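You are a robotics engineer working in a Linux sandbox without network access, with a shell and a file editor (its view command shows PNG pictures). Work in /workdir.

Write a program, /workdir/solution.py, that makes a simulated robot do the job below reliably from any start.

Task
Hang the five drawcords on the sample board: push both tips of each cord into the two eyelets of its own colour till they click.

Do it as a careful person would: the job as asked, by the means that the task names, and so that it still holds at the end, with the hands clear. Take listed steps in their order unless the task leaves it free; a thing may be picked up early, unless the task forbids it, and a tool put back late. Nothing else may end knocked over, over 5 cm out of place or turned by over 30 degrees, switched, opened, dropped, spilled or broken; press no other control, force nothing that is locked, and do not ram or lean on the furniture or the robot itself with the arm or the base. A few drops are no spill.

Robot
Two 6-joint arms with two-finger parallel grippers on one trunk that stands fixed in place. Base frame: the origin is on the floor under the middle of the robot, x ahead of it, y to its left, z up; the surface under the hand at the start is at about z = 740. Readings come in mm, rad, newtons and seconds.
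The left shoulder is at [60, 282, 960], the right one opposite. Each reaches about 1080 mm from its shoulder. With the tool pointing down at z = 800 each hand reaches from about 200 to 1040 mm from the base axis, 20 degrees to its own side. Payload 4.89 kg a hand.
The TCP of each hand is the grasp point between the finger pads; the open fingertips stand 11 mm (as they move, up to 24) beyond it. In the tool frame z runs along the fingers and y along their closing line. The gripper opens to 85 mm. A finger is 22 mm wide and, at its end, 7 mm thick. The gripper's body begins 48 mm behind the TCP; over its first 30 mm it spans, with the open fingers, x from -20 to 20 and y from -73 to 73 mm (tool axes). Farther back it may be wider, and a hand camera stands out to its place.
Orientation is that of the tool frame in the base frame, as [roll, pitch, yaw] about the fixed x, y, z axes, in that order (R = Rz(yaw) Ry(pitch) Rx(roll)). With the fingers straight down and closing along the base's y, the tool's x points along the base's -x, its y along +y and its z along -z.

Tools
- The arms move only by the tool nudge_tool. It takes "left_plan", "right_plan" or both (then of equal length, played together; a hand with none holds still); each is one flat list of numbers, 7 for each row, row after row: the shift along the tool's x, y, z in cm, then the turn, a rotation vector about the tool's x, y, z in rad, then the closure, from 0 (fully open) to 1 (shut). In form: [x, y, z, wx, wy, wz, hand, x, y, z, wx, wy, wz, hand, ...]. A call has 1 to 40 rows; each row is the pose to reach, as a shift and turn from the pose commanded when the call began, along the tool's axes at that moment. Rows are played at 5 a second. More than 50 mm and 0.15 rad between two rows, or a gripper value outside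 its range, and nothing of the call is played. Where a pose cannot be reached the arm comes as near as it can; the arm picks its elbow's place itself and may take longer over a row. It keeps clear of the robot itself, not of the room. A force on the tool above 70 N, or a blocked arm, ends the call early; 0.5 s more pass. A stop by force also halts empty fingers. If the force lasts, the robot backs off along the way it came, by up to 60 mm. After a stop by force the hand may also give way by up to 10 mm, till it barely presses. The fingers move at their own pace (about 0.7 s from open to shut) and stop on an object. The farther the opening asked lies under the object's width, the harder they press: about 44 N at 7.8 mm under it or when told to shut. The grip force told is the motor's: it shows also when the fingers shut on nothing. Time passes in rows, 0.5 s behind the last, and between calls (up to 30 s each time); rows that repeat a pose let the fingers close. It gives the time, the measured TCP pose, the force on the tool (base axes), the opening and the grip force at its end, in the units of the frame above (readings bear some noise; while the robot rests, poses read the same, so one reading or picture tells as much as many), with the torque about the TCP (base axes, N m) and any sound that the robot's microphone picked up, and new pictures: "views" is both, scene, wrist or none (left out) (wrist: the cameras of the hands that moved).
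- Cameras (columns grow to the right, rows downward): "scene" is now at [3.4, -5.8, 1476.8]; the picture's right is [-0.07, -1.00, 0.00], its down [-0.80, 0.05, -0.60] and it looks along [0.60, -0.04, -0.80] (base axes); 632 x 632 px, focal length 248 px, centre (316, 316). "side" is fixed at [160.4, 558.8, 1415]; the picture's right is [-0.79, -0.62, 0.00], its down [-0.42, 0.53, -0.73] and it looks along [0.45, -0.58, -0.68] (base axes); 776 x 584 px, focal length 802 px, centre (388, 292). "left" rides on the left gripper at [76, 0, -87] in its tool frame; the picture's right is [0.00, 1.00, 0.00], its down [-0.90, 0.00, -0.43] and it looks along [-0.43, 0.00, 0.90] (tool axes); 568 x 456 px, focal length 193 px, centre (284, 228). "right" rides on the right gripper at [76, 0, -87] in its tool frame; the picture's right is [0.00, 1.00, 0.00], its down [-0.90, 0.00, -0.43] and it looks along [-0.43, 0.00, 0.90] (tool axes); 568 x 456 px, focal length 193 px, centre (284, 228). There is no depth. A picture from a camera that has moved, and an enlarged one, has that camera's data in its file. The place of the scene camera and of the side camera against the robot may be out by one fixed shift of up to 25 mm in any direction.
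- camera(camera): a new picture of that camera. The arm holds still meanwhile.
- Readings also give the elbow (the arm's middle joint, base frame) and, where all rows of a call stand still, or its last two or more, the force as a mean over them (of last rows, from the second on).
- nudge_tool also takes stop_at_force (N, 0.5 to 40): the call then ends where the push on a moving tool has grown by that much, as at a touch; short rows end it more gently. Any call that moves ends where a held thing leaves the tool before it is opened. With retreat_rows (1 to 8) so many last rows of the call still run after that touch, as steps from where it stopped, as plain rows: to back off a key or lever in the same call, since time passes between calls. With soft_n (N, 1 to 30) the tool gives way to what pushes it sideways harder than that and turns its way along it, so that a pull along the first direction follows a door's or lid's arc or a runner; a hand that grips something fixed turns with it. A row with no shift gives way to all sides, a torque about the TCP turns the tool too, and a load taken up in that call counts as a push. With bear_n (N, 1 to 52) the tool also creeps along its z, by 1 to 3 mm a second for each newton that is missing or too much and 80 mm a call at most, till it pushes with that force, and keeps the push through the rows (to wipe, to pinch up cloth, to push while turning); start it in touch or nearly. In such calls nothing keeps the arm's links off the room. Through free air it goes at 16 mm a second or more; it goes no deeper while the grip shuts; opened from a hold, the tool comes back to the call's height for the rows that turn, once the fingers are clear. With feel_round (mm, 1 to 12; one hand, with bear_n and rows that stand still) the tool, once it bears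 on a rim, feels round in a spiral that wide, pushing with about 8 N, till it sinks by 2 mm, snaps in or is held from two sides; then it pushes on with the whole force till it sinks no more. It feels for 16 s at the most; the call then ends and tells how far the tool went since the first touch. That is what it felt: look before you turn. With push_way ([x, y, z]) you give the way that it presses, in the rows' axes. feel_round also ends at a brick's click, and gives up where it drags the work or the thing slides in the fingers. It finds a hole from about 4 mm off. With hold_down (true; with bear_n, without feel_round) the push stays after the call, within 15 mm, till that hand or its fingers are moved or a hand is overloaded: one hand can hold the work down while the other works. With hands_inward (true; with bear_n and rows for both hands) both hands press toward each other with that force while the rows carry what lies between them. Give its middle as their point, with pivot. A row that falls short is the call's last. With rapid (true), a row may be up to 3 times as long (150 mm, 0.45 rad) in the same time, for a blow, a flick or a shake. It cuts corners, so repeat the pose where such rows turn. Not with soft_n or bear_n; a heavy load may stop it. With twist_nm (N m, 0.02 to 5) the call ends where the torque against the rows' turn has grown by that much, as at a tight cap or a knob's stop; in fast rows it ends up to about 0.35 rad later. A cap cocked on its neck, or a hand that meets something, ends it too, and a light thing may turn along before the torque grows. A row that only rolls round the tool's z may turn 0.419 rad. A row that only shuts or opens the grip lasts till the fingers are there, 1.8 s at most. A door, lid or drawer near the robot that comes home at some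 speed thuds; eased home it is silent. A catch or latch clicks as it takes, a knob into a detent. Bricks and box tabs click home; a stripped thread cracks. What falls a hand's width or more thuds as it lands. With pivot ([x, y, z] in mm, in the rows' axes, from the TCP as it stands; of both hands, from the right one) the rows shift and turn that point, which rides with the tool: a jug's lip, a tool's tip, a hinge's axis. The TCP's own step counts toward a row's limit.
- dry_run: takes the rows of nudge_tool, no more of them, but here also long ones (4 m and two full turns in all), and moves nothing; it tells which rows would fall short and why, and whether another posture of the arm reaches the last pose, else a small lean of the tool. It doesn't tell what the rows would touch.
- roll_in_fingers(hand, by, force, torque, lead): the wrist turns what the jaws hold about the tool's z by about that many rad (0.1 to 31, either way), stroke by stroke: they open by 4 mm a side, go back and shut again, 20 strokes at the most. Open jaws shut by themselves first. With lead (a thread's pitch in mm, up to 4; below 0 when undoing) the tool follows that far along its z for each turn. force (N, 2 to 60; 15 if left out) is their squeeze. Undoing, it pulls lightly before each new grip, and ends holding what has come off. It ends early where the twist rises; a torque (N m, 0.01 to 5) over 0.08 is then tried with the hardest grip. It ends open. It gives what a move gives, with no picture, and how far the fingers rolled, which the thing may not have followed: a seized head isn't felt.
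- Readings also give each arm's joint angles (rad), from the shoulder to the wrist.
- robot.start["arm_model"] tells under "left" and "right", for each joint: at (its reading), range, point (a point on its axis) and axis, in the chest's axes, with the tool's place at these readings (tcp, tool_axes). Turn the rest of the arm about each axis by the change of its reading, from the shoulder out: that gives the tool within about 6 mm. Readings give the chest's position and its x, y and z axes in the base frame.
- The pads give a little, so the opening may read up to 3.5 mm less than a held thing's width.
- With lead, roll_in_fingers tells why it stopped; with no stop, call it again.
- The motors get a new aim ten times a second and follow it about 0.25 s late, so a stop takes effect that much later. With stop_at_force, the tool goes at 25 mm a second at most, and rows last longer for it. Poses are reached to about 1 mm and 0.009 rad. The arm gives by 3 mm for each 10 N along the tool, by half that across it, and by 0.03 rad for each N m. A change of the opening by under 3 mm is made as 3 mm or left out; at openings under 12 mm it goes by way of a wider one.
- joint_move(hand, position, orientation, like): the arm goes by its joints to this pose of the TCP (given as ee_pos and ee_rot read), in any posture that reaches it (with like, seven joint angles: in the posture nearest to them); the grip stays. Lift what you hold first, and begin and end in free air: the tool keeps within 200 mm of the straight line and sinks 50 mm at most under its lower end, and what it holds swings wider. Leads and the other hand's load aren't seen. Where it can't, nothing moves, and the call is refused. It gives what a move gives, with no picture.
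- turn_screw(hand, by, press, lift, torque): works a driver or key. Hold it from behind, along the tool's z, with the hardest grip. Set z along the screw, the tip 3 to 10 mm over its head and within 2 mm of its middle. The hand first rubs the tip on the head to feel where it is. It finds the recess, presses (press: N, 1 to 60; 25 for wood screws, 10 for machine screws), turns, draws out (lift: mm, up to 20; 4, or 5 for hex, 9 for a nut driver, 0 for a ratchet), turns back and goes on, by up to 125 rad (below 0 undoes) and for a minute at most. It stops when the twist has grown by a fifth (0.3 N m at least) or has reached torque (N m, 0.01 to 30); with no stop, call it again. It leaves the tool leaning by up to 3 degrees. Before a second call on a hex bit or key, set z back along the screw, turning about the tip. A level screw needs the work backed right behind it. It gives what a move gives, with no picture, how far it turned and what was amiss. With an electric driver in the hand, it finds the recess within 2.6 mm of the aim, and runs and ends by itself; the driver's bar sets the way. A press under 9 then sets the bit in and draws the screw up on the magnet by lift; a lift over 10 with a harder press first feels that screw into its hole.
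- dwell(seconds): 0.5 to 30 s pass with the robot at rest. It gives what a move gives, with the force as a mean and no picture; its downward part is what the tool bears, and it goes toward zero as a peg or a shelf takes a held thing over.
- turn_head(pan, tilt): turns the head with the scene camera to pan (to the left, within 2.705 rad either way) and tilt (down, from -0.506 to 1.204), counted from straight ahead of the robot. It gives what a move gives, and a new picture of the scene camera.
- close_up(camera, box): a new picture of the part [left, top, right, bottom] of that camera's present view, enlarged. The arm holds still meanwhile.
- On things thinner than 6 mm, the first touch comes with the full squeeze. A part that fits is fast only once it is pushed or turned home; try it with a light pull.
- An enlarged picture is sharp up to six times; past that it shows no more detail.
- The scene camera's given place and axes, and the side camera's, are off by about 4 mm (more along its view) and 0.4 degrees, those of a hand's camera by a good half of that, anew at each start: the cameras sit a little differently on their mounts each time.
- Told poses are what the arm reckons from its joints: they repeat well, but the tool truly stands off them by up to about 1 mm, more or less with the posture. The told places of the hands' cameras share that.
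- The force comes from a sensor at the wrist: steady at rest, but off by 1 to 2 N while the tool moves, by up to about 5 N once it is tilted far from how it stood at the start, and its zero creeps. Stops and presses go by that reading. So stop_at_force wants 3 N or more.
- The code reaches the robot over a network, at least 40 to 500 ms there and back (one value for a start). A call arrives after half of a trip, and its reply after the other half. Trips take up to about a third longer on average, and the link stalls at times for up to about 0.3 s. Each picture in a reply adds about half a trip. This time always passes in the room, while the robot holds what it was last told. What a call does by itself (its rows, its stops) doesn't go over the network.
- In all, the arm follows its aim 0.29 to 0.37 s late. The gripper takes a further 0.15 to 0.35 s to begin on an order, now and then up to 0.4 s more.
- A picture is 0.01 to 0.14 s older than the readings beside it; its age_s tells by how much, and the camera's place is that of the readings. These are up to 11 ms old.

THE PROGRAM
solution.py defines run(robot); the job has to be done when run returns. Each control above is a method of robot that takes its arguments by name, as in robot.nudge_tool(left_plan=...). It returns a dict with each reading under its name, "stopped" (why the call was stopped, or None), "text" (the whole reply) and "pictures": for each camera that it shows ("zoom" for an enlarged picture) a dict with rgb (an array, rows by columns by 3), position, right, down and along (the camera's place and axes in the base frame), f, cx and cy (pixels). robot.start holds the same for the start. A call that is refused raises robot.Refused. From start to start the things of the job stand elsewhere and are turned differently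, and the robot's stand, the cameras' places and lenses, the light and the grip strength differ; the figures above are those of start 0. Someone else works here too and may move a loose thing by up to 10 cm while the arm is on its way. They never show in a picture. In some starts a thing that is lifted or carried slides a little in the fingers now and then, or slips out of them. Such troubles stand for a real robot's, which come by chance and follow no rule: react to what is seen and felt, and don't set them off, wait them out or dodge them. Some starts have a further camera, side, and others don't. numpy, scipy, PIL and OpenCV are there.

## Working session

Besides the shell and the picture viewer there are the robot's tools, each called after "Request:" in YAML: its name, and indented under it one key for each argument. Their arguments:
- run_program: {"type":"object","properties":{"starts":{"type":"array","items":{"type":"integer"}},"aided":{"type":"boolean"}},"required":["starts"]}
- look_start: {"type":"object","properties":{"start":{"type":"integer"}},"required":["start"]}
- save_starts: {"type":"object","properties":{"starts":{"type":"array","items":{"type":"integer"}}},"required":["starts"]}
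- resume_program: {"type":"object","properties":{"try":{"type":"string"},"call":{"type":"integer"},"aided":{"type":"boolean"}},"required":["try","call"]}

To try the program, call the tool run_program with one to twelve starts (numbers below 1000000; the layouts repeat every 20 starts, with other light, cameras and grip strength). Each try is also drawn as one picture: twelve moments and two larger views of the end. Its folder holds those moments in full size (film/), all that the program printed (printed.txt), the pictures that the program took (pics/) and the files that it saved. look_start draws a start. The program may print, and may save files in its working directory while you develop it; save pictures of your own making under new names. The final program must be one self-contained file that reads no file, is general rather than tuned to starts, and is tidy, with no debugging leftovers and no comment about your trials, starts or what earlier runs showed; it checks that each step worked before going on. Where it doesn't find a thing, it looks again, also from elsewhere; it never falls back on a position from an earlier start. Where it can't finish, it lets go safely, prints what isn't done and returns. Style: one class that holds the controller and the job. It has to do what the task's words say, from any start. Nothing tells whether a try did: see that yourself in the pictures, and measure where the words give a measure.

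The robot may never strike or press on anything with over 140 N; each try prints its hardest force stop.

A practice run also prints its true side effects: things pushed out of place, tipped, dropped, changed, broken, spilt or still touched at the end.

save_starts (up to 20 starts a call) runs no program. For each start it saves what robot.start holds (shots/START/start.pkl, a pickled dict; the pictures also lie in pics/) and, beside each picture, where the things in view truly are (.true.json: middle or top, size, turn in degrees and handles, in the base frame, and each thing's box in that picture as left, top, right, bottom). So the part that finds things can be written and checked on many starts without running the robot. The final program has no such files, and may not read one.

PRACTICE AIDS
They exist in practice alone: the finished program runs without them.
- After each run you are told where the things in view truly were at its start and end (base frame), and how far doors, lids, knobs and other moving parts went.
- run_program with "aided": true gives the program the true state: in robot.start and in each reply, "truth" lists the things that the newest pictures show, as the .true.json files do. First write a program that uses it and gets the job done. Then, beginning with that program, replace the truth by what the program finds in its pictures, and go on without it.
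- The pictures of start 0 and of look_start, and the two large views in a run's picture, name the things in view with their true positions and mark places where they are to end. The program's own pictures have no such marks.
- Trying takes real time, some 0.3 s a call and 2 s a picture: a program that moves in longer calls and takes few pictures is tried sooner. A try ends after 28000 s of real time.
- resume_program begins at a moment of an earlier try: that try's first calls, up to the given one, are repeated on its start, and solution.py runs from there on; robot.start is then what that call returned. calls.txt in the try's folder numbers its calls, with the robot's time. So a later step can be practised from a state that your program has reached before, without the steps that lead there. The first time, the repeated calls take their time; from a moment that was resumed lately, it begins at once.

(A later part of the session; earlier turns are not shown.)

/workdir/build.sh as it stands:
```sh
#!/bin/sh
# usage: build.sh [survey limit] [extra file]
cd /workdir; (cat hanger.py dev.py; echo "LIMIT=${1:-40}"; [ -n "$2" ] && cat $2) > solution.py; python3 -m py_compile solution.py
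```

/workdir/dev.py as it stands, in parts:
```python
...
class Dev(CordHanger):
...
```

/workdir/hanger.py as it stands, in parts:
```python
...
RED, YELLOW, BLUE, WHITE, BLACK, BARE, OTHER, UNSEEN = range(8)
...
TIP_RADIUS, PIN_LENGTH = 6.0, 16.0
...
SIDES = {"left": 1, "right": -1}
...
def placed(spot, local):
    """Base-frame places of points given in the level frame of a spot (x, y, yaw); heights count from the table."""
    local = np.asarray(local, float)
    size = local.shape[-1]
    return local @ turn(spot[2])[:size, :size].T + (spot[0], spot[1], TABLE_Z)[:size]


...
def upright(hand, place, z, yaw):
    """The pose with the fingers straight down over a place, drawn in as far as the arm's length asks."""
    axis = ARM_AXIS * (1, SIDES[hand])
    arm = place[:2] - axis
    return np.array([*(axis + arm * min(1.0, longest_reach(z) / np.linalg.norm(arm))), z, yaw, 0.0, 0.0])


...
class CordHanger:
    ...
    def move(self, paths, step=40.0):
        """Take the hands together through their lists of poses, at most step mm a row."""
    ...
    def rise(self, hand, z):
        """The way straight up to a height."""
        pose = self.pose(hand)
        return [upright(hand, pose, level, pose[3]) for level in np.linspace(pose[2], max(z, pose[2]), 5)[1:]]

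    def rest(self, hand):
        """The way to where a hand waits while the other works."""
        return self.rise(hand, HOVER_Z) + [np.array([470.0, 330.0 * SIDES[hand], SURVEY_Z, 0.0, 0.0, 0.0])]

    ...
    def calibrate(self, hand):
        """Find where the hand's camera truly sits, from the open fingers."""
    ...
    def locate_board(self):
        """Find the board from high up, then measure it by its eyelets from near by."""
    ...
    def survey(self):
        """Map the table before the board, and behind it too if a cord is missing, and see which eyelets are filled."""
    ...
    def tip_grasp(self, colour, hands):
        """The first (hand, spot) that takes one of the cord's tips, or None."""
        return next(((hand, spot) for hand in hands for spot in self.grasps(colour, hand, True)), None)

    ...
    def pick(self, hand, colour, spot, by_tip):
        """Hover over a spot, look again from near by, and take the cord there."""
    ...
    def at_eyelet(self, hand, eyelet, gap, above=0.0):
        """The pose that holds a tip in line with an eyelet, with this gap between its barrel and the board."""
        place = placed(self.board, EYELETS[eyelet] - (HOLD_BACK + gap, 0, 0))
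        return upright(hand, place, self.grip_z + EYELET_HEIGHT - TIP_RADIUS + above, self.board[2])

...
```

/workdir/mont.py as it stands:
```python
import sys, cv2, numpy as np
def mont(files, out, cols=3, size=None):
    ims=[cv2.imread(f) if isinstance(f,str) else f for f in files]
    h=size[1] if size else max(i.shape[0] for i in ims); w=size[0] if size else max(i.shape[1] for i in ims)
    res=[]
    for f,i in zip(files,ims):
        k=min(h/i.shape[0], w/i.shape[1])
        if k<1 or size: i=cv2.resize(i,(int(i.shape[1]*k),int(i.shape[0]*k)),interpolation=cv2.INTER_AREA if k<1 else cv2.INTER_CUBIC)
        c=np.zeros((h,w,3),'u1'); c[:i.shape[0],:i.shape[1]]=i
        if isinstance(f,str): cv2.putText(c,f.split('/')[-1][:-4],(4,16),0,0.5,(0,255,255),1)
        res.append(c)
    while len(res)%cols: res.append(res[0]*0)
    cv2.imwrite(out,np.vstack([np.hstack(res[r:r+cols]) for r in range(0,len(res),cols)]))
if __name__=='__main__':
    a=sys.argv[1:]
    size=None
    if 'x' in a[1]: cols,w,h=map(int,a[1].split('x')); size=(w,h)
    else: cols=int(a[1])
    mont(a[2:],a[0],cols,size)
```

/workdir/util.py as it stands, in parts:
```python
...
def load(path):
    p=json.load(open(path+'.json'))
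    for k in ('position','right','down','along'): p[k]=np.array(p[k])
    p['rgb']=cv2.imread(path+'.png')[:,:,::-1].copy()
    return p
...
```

```bash
cd /workdir && cat runs/010_start0/log.txt | cut -c1-260; python3 mont.py view/a.png 4x480x510 runs/010_start0/map*.png
```

```text
    1 2.7 l 9 [ 469.6  330.2 1120.    -0.    -0.    -0. ] err [-0.4  0.2  0. ] F [0.5, -0.2, 0.2] w 85.3   
    1 2.7 r 9 [ 470.1 -329.7 1120.1   -0.    -0.     0. ] err [0.1 0.3 0.1] F [0.0, 0.3, 0.0] w 85.3   
    4 4.9 r 1 [ 440.3 -329.5 1119.5    0.    -0.    -0. ] err [ 0.2  0.2 -0.6] F [0.2, 0.2, -0.1] w 85.3   
    6 7.5 l 5 [ 470.2  330.2 1119.9   -0.     0.    -0. ] err [ 0.2  0.2 -0.1] F [0.2, 0.1, 0.0] w 85.3   
    6 7.5 r 5 [ 469.7 -330.4 1119.8    0.     0.    -0. ] err [-0.3 -0.4 -0.2] F [-0.1, 0.1, 0.0] w 85.3   
    7 10.1 r 8 [ 500.2   -19.8  1061.1    -0.01   -0.44    0.  ] err [0.2 0.2 1.1] F [2.1, -0.8, 0.2] w 85.3   
    9 12.9 r 4 [550.5   -5.1  909.9    0.01  -0.65  -0.  ] err [ 0.5 -0.1 -0.1] F [3.2, -0.7, 0.0] w 85.3   
BOARD [689.63  -7.42   0.  ] [0, 1, 2, 3, 4] {'left': array([-1.4 , -0.27,  1.25]), 'right': array([ 3.23, -1.12,  0.97])}
    11 17.7 l 16 [ 559.6   162.4  1119.4     0.      0.05   -0.  ] err [ 0.22  0.01 -0.6 ] F [0.3, 0.0, -0.1] w 85.3   
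    11 17.7 r 16 [ 559.7  -178.   1120.8    -0.      0.05    0.  ] err [-0.17 -0.39  0.8 ] F [-0.4, 0.1, -0.1] w 85.3   
SURVEY 1 call 15 t 17.7 cpu 1.0 filled [] clicked [] {'red': 2359, 'yellow': 2091, 'blue': 2277, 'white': 2445, 'black': 1944}
  PICK left red [637.68  70.07  -0.19] tip target red
    16 24.2 r 9 [ 470.2 -329.7 1119.    -0.     0.    -0. ] err [ 0.2  0.3 -1. ] F [0.0, 0.2, -0.1] w 85.3   
    16 24.2 l 9 [638.2   70.8  879.9   -0.19  -0.     0.  ] err [ 0.52  0.73 -0.1 ] F [-0.2, -0.4, 0.2] w 20.9   
    18 26.8 l 4 [637.    70.   784.3   -0.19  -0.     0.  ] err [-0.06  0.27  0.3 ] F [0.0, -0.2, 0.2] w 20.9   
    19 29.5 l 9 [637.1   70.1  764.1   -0.19   0.     0.  ] err [0.04 0.37 6.1 ] F [0.1, -0.1, 1.1] w 20.9 {'stop_at_force': 4.0} stopped in row 9 (left hand): the force on the tool changed by as much as was asked; the commanded pose now lies on the row's line
    20 30.7 l 1 [636.9   69.3  764.8   -0.18   0.01  -0.01] err [-0.16 -0.43 -0.3 ] F [0.1, 0.2, 0.1] w 20.9   
    21 32.2 l 1 [636.8   69.3  764.6   -0.18   0.01  -0.01] err [-0.1  0.  -0.2] F [0.0, -0.1, 0.1] w 11.9   
  LAY [647.37 172.52 811.1    0.     0.     0.  ] 3.24
    22 37.6 l 22 [ 369.    144.5  1089.8     0.     -0.      0.01] err [-0.9   0.23 -0.2 ] F [0.7, -0.2, -0.3] w 11.9   
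    23 41.9 l 16 [648.  170.9 811.5   0.   -0.   -0. ] err [ 0.63 -1.62  0.4 ] F [-0.4, 0.0, 0.0] w 11.9   
    24 43.0 l 1 [654.5 172.6 810.6   0.    0.   -0. ] err [ 0.13  0.07 -0.5 ] F [-0.5, -0.3, -0.3] w 11.9   
    25 49.0 l 3 [675.2  172.1  811.1   -0.     0.08   0.01] err [20.7 -0.5  0.5] F [-1.5, -0.2, -0.5] w 11.9 {'bear_n': 20.0, 'feel_round': 4.0, 'push_way': [-1.0, 0.0, 0.0]} stopped in row 3 (left hand): it sank and bears again, or is held from two sides; the
    26 50.6 l 1 [675.2  172.1  811.1   -0.     0.08   0.01] err [0. 0. 0.] F [-0.1, -0.2, -0.2] w 21.2   
    27 52.3 l 4 [675.1 172.2 879.7  -0.    0.   -0. ] err [-0.1  0.1 -0.3] F [0.0, 0.2, -0.5] w 21.2   
  PLUG left 0 True t 10.4 seat [-0.17 -0.46  0.   -0.    0.08  0.01]
    28 55.5 l 11 [ 560.3   162.4  1120.6    -0.      0.05    0.  ] err [0.92 0.01 0.6 ] F [0.4, 0.0, -0.5] w 21.2   
    28 55.5 r 11 [ 560.1  -177.3  1119.9    -0.      0.05   -0.  ] err [ 0.23  0.31 -0.1 ] F [-0.1, -0.2, -0.1] w 85.3   
SURVEY 2 call 32 t 55.5 cpu 1.1 filled [0] clicked [0] {'red': 2897, 'yellow': 2088, 'blue': 2269, 'white': 2449, 'black': 1955}
  UNPLUG left 0
    33 61.9 r 9 [ 470.   -330.6  1119.2     0.01    0.      0.  ] err [ 0.  -0.6 -0.8] F [0.1, 0.4, 0.0] w 85.3   
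    33 61.9 l 9 [672.6  172.2  844.6    0.     0.01   0.  ] err [-1.77 -0.35 -1.4 ] F [-0.1, -0.1, 0.5] w 21.2   
    34 65.3 l 12 [674.8  172.2  811.4    0.01  -0.    -0.  ] err [ 0.43 -0.35  0.4 ] F [-0.2, -0.2, 0.4] w 21.2 {'stop_at_force': 5.0}  
    35 67.0 l 1 [674.8 172.2 811.5  -0.   -0.   -0. ] err [0.  0.  0.1] F [-0.5, -0.1, 0.4] w 11.9   
    36 69.3 l 7 [648.9  172.6  811.4    0.01   0.    -0.  ] err [-0.47  0.08  0.4 ] F [0.5, 0.1, -0.3] w 11.9   ['heard: pop']
    37 71.3 l 5 [569.1  172.8  789.9    0.01   0.    -0.  ] err [-0.27  0.31 -0.1 ] F [0.0, -0.1, 0.2] w 11.9   
    38 74.1 l 9 [569.8  172.7  765.2    0.    -0.     0.01] err [0.43 0.21 0.2 ] F [-0.9, 0.5, 2.6] w 11.9 {'stop_at_force': 4.0}  
    39 75.4 l 1 [570.   172.8  764.3    0.    -0.     0.01] err [ 0.2  0.1 -0.9] F [0.0, 0.0, 0.4] w 21.2   
    40 77.2 l 4 [569.7  172.9  880.9    0.01   0.    -0.  ] err [-0.3  0.1  0.9] F [0.1, -0.2, -0.3] w 21.2   
    41 80.2 l 10 [ 559.6   162.5  1119.9     0.01    0.05    0.  ] err [ 0.22  0.11 -0.1 ] F [0.1, 0.1, 0.0] w 21.2   
    41 80.2 r 10 [ 560.4  -178.6  1120.9    -0.      0.04    0.  ] err [ 0.53 -0.99  0.9 ] F [-0.2, -0.5, -0.2] w 85.3   
SURVEY 3 call 45 t 80.2 cpu 1.1 filled [] clicked [] {'red': 3145, 'yellow': 2104, 'blue': 2294, 'white': 2451, 'black': 1934}
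  PICK left red [568.   174.76   0.21] tip target red
    46 86.9 r 9 [ 469.8  -330.   1120.5     0.      0.      0.01] err [-0.2  0.   0.5] F [0.0, 0.3, 0.0] w 85.3   
    46 86.9 l 9 [568.2 174.7 879.6   0.2  -0.   -0. ] err [ 0.2  -0.06 -0.4 ] F [-0.3, -0.2, 0.4] w 21.2   
    48 89.5 l 4 [568.2  173.6  783.6    0.23   0.01   0.  ] err [-0.4  -0.57 -0.4 ] F [0.3, 0.0, 0.4] w 21.2   
    49 92.3 l 9 [568.2  174.3  764.     0.23  -0.     0.  ] err [-0.4   0.13  6.  ] F [0.2, -0.5, 1.1] w 21.2 {'stop_at_force': 4.0} stopped in row 9 (left hand): the force on the tool changed by as much as was asked; the commanded pose now lies on the row's l
    50 93.5 l 1 [569.   174.2  764.8    0.23  -0.     0.  ] err [ 0.4   0.03 -0.2 ] F [0.2, -0.2, 0.4] w 21.2   
    51 95.0 l 1 [569.   174.2  764.8    0.22  -0.    -0.  ] err [0. 0. 0.] F [-0.2, -0.3, 0.6] w 11.9   
  LAY [647.37 172.52 811.     0.     0.     0.  ] 3.24
    52 99.8 l 19 [ 369.7   144.9  1090.4     0.01   -0.     -0.01] err [-0.1   0.64  0.4 ] F [0.6, 0.2, -0.1] w 11.9   
    53 104.0 l 16 [646.4  173.9  810.    -0.     0.01   0.  ] err [-0.97  1.38 -1.  ] F [0.0, -0.4, -0.1] w 11.9   
    54 105.2 l 1 [654.7  172.3  811.2    0.01  -0.     0.  ] err [ 0.33 -0.23  0.2 ] F [-0.7, -0.1, -0.2] w 11.9   
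    55 111.3 l 3 [672.2  172.3  811.3   -0.     0.05  -0.  ] err [17.5  0.   0.1] F [-2.1, -0.2, -0.3] w 11.9 {'bear_n': 20.0, 'feel_round': 4.0, 'push_way': [-1.0, 0.0, 0.0]} stopped in row 3 (left hand): it sank and bears again, or is held from two sides; th
    56 114.4 l 10 [676.7  172.2  810.6   -0.     0.06   0.  ] err [ 4.5 -0.1 -0.7] F [-48.0, 3.6, 9.5] w 11.5 {'bear_n': 48.0, 'push_way': [-1.0, 0.0, 0.0]}  ['heard: snap']
    57 116.8 l 1 [676.7  172.3  810.6    0.     0.05  -0.  ] err [0.  0.1 0. ] F [0.1, 0.0, 0.1] w 21.2   
    58 118.6 l 4 [691.3 172.1 879.3   0.    0.    0. ] err [14.6 -0.2 -0.7] F [0.3, 0.0, -0.2] w 21.2   
  PLUG left 0 True t 14.6 seat [ 1.33 -0.36 -0.4  -0.    0.06  0.  ]
  SETBACK the left hand fell short
    59 119.8 l 1 [691.1 171.8 879.8   0.    0.    0. ] err [-0.2 -0.3  0.5] F [0.2, -0.1, 0.0] w 21.2   
    60 121.6 l 4 [691.1  171.9  879.8    0.     0.    -0.01] err [ 0.   0.1 -0.2] F [0.3, -0.2, -0.1] w 21.2   
    61 123.5 r 1 [ 470.3 -329.9 1120.3    0.     0.     0. ] err [0. 0. 0.] F [-0.1, 0.2, 0.4] w 20.9   
    62 125.4 r 4 [ 470.3 -329.9 1120.3    0.     0.     0. ] err [0. 0. 0.] F [-0.2, 0.1, 0.4] w 20.9   
    63 128.7 l 11 [ 559.7   162.6  1120.3     0.      0.05    0.01] err [0.32 0.21 0.3 ] F [0.2, -0.2, -0.4] w 21.2   
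    63 128.7 r 11 [ 559.8  -177.6  1120.1    -0.      0.04    0.  ] err [-0.07  0.01  0.1 ] F [-0.2, -0.4, 0.2] w 20.9   
SURVEY 4 call 67 t 128.7 cpu 1.0 filled [0] clicked [0] {'red': 2875, 'yellow': 2088, 'blue': 2271, 'white': 2430, 'black': 1930}
  UNPLUG left 0
    68 135.0 r 9 [ 470.  -330.5 1120.5   -0.     0.     0. ] err [ 0.  -0.5  0.5] F [0.0, -0.1, -0.1] w 20.9   
    68 135.0 l 9 [674.3 171.6 845.2  -0.    0.    0. ] err [-0.07 -0.95 -0.8 ] F [-0.1, -0.2, 0.4] w 21.2   
    69 138.4 l 12 [674.7 171.8 811.6   0.    0.    0. ] err [ 0.33 -0.75  0.6 ] F [0.3, 0.0, 0.4] w 21.2 {'stop_at_force': 5.0}  
    70 140.2 l 1 [674.7  172.   811.8    0.01   0.     0.  ] err [0.  0.2 0.2] F [-0.3, 0.6, 0.5] w 11.5   
    71 142.5 l 7 [649.6 173.1 810.6  -0.    0.    0. ] err [ 0.23  0.58 -0.4 ] F [0.6, -0.2, 0.1] w 11.5   ['heard: pop']
    72 144.6 l 5 [568.9 172.6 789.8   0.    0.    0. ] err [-0.47 -0.38 -0.2 ] F [0.4, -0.1, 0.5] w 11.5   
    73 147.3 l 9 [569.3 172.5 765.5  -0.    0.    0. ] err [-0.07 -0.48  0.5 ] F [0.2, -0.1, 1.1] w 11.5 {'stop_at_force': 4.0}  
    74 148.9 l 1 [569.2  172.5  765.5   -0.    -0.01   0.  ] err [-0.1  0.   0. ] F [0.3, 0.1, 0.7] w 21.2   
    75 150.7 l 4 [570.4  173.3  880.    -0.     0.    -0.01] err [1.2 0.8 0. ] F [0.3, 0.2, -0.2] w 21.2   
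```

View /workdir/view/a.png

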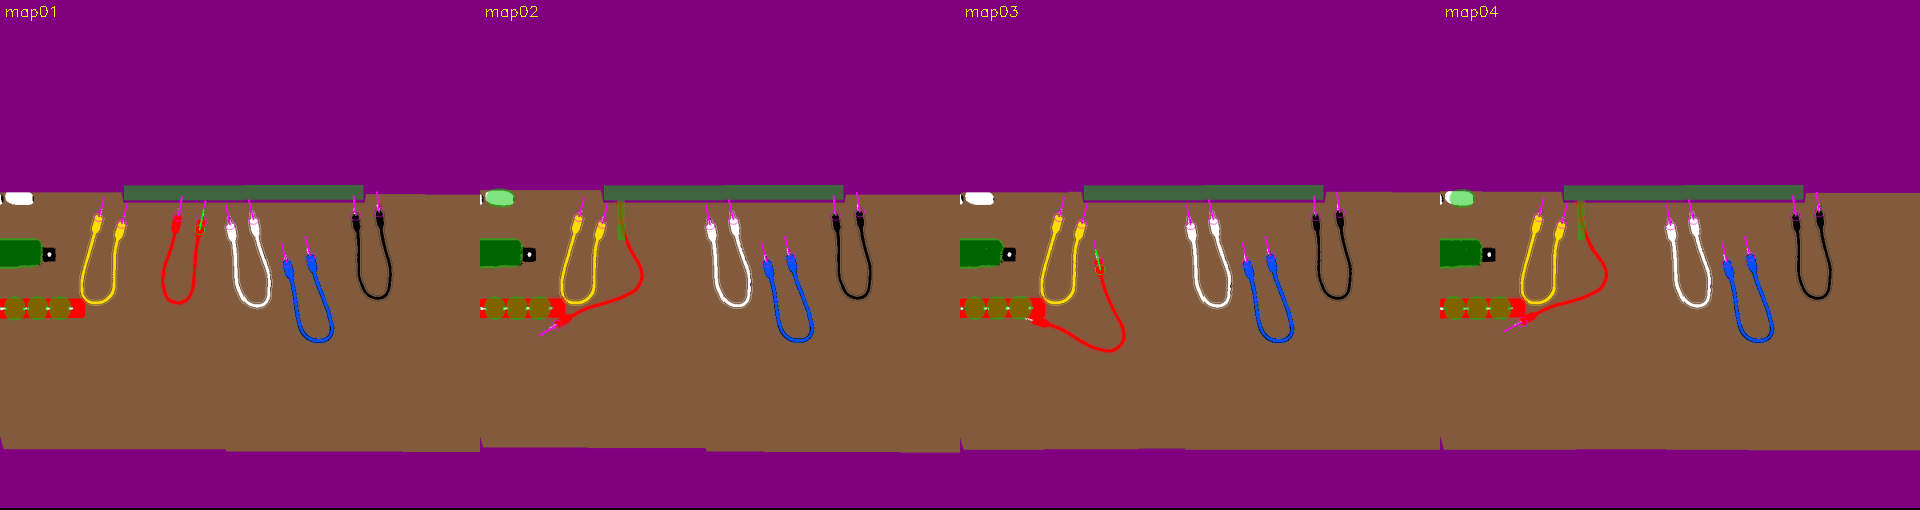

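View /workdir/runs/010_start0/film.png

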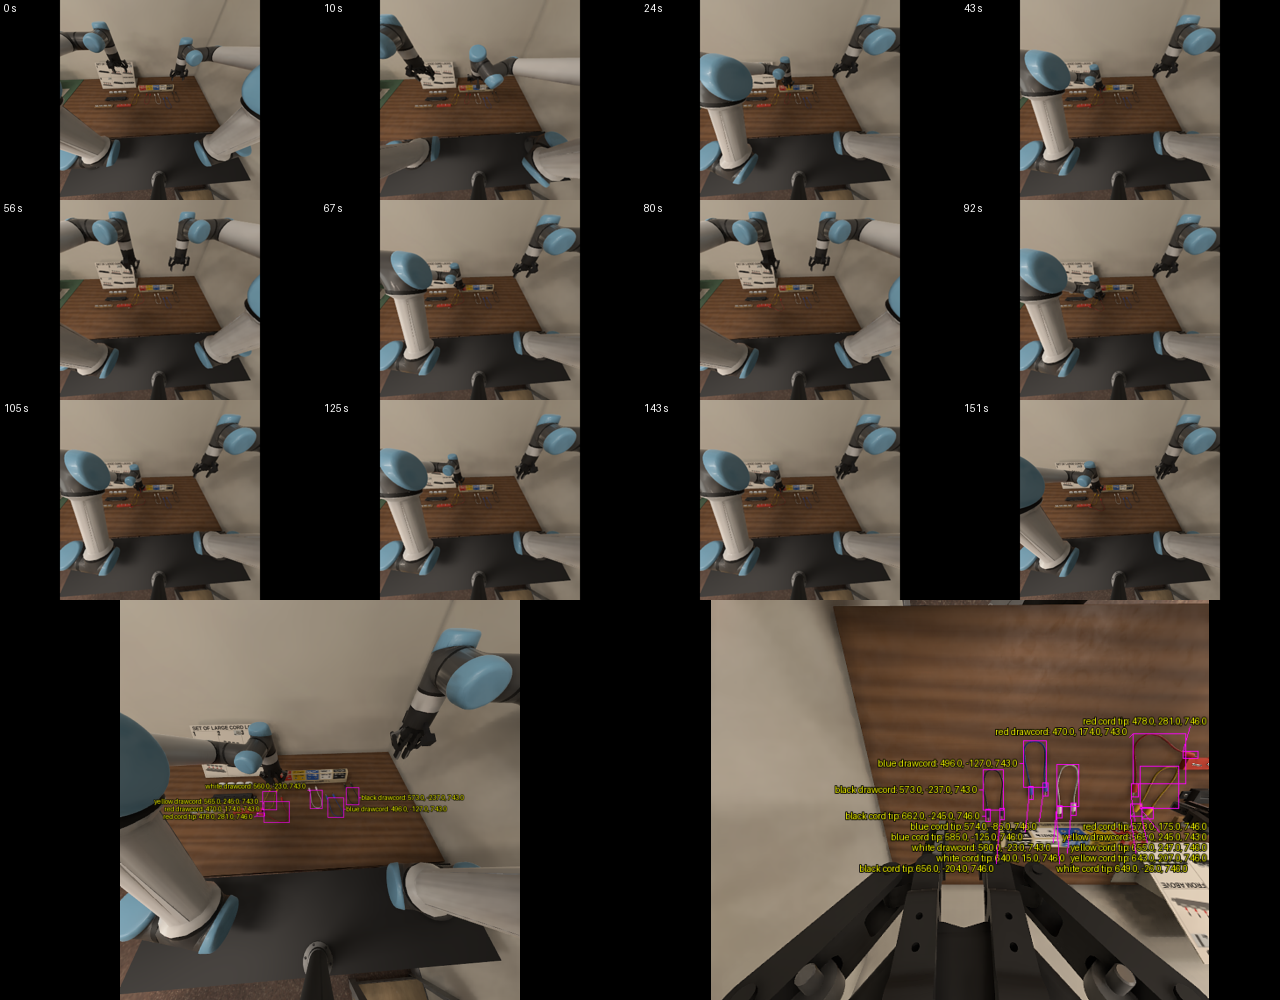

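```bash
cd /workdir && grep -n "" runs/010_start0/calls.txt | sed -n '20,27p;55,59p' | cut -c1-300; python3 - <<'E'
import json,numpy as np
for i in range(20):
    th={}
    for c in ['side','scene','left','right']:
        try:
            for t in json.load(open(f'/workdir/shots/{i}/pics/000_{c}.true.json'))['things']: th[t['name']+str(t['centre'])]=t
        except FileNotFoundError: pass
    print(i,[(t['name'][:14],t['centre']) for t in th.values() if 'cord' not in t['name']][:3])
E
```

```text
20:20 30.7 s nudge_tool
21:21 32.2 s nudge_tool
22:22 37.6 s nudge_tool
23:23 41.9 s nudge_tool
24:24 43.0 s nudge_tool
25:25 49.0 s nudge_tool
26:26 50.6 s nudge_tool
27:27 52.3 s nudge_tool
55:55 111.3 s nudge_tool
56:56 114.4 s nudge_tool
57:57 116.8 s nudge_tool
58:58 118.6 s nudge_tool
59:59 119.8 s nudge_tool
0 [('large lock hou', [685.0, 374.0, 766.0])]
1 [('large lock hou', [685.0, 374.0, 766.0])]
2 [('large lock hou', [685.0, 374.0, 766.0])]
3 [('large lock spr', [500.0, 290.0, 763.0])]
4 [('large lock spr', [500.0, 290.0, 763.0])]
5 [('large lock spr', [500.0, 290.0, 763.0])]
6 [('large lock hou', [685.0, 374.0, 766.0])]
7 [('large lock spr', [500.0, 290.0, 763.0])]
8 [('large lock spr', [500.0, 290.0, 763.0])]
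9 [('large lock hou', [685.0, 375.0, 766.0])]
10 [('large lock spr', [500.0, 290.0, 763.0])]
11 [('large lock spr', [550.0, 290.0, 763.0]), ('spring rack', [550.0, 347.0, 750.0])]
12 [('large lock spr', [550.0, 240.0, 763.0])]
13 [('large lock hou', [735.0, 325.0, 766.0])]
14 [('large lock spr', [500.0, 290.0, 763.0])]
15 [('large lock spr', [500.0, 290.0, 763.0])]
16 [('large lock spr', [500.0, 290.0, 763.0])]
17 [('large lock hou', [685.0, 374.0, 766.0])]
18 [('large lock hou', [735.0, 324.0, 766.0])]
19 [('large lock hou', [685.0, 374.0, 766.0])]
```

```bash
cd /workdir && cat > exp.py <<'E'
def run(robot):
    global LOG
    LOG=open('log.txt','w'); s=Dev(robot)
    s.move({hand: s.rest(hand) for hand in SIDES})
    for hand in SIDES: s.calibrate(hand)
    s.locate_board(); s.survey(); s.target=RED
    h,spot=s.tip_grasp(RED,['left']); s.pick(h,RED,spot,True)
    end=s.at_eyelet(h,0,PIN_LENGTH+12)
    s.move({'right':[np.array([480,-120,900.,np.pi/2,-0.9,0])]})
    n=0
    def shot(tag):
        nonlocal n; n+=1
        p=robot.camera(camera='right')['pictures']['right']; cv2.imwrite('r%02d_%s.png'%(n,tag),p['rgb'][:,:,::-1])
    for name,back,z0,mid in (('a',280,1090,None),('b',340,1050,None),('c',340,1050,(200,880)),('d',300,1050,(200,860))):
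        top=upright(h,end[:2]+placed((0,0,np.pi+0.1),(back,0.0)),z0,0)
        s.move({h:s.rise(h,z0)+[top]},step=30); shot(name+'top')
        half=(top+end)/2 if mid is None else upright(h,end[:2]+placed((0,0,np.pi+0.1),(mid[0],0.0)),mid[1],0)
        s.move({h:[half]},step=25); shot(name+'mid')
        s.move({h:[end]},step=25); shot(name+'end')
E
./build.sh 4 exp.py
```

```text
(no output)
```

Request:
run_program:
  starts: [0]
  aided: true

```text
start 0: the program ran to its end; ended at 85 s after 46 calls; force stops 0; side effects: red drawcord right is still touched; picture: runs/011_start0/film.png
truly, at the start (base frame, mm): red drawcord middle [566.0, 104.0, 743.0]; red cord tip middle [655.0, 109.0, 746.0], turned -101.0 degrees; red cord tip middle [647.0, 68.0, 746.0], turned -101.0 degrees; yellow drawcord middle [564.0, 246.0, 743.0]; yellow cord tip middle [654.0, 247.0, 746.0], turned -106.0 degrees; yellow cord tip middle [643.0, 207.0, 746.0], turned -106.0 degrees; blue drawcord middle [496.0, -127.0, 743.0]; blue cord tip middle [574.0, -85.0, 746.0], turned -75.0 degrees; blue cord tip middle [585.0, -125.0, 746.0], turned -75.0 degrees; white drawcord middle [560.0, -23.0, 743.0]; white cord tip middle [640.0, 15.0, 746.0], turned -78.0 degrees; white cord tip middle [649.0, -26.0, 746.0], turned -78.0 degrees; black drawcord middle [573.0, -237.0, 743.0]; black cord tip middle [656.0, -204.0, 746.0], turned -82.0 degrees; black cord tip middle [662.0, -245.0, 746.0], turned -82.0 degrees; large lock housing middle [685.0, 374.0, 766.0], turned -90.0 degrees
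truly, at the end (base frame, mm): red drawcord middle [530.0, 173.0, 758.0]; red cord tip middle [449.0, 272.0, 746.0], turned 28.0 degrees; red cord tip middle [657.0, 173.0, 792.0], turned -90.0 degrees; yellow drawcord middle [570.0, 235.0, 743.0]; yellow cord tip middle [657.0, 247.0, 746.0], turned -101.0 degrees; yellow cord tip middle [654.0, 205.0, 746.0], turned -100.0 degrees; blue drawcord middle [496.0, -127.0, 743.0]; blue cord tip middle [574.0, -85.0, 746.0], turned -75.0 degrees; blue cord tip middle [585.0, -125.0, 746.0], turned -75.0 degrees; white drawcord middle [560.0, -23.0, 743.0]; white cord tip middle [640.0, 15.0, 746.0], turned -78.0 degrees; white cord tip middle [649.0, -26.0, 746.0], turned -78.0 degrees; black drawcord middle [573.0, -237.0, 743.0]; black cord tip middle [656.0, -204.0, 746.0], turned -82.0 degrees; black cord tip middle [662.0, -245.0, 746.0], turned -82.0 degrees; large lock spring middle [504.0, 292.0, 763.0], turned -88.0 degrees
```

```bash
cd /workdir && python3 mont.py view/a.png 3x568x400 runs/011_start0/r*.png; tail -16 runs/011_start0/log.txt | cut -c1-200
```

```text
    19 29.5 l 9 [636.9   69.5  764.2   -0.18   0.     0.  ] err [-0.16 -0.15  6.2 ] F [0.1, -0.2, 1.1] w 20.9 {'stop_at_force': 4.0} stopped in row 9 (left hand): the force on the tool changed by as m
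    20 30.7 l 1 [636.8   69.7  764.7   -0.18   0.     0.  ] err [-0.26  0.05 -0.5 ] F [0.2, 0.0, 0.1] w 20.9   
    21 32.2 l 1 [636.9   69.8  764.8   -0.18  -0.    -0.01] err [0.1 0.1 0.1] F [-0.1, -0.2, 0.2] w 11.9   
    22 36.4 r 16 [ 479.9  -120.5   899.9     1.57   -0.9     0.  ] err [-0.1 -0.5 -0.1] F [1.9, 0.5, -0.9] w 85.3   
    23 41.8 l 22 [ 368.7  143.9 1090.1   -0.    -0.    -0. ] err [ 0.12 -0.6   0.1 ] F [0.4, 0.0, -0.2] w 11.9   
    24 44.9 l 8 [507.8  159.2  950.6    0.01   0.     0.  ] err [-0.08  0.72  0.  ] F [-0.2, 0.0, 0.1] w 11.9   
    25 47.9 l 8 [647.6 172.6 811.2  -0.   -0.    0. ] err [0.42 0.14 0.  ] F [-0.2, 0.1, -0.3] w 11.9   
    26 53.5 l 20 [ 309.3   137.1  1050.6     0.01    0.      0.  ] err [ 0.42 -1.41  0.6 ] F [0.7, 0.0, -0.2] w 11.9   
    27 56.9 l 9 [477.8 154.8 930.2  -0.   -0.    0. ] err [-0.23 -0.69 -0.4 ] F [-0.3, -0.3, 0.0] w 11.9   
    28 60.2 l 9 [647.3  172.9  811.6    0.01   0.     0.  ] err [0.12 0.44 0.4 ] F [-0.5, 0.2, 0.1] w 11.9   
    29 65.7 l 20 [ 307.9   139.7  1049.3    -0.     -0.     -0.01] err [-0.98  1.19 -0.7 ] F [0.2, 0.0, -0.4] w 11.9   
    30 69.2 l 9 [449.1 152.9 880.4  -0.    0.   -0. ] err [0.92 0.41 0.4 ] F [-0.5, 0.1, 0.0] w 11.9   
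    31 72.6 l 9 [646.7  172.9  811.5    0.01  -0.     0.  ] err [-0.48  0.44  0.3 ] F [-0.2, 0.2, -0.2] w 11.9   
    32 77.7 l 18 [ 349.2  144.  1049.7   -0.     0.     0. ] err [ 0.52  1.49 -0.3 ] F [0.7, -0.1, -0.3] w 11.9   
    33 81.0 l 9 [447.8 151.9 860.1  -0.   -0.   -0. ] err [-0.38 -0.59  0.1 ] F [0.0, -0.4, 0.1] w 11.9   
    34 84.3 l 9 [647.1 172.6 810.2   0.    0.   -0. ] err [-0.08  0.14 -1.  ] F [-0.7, -0.4, -0.2] w 11.9   
```

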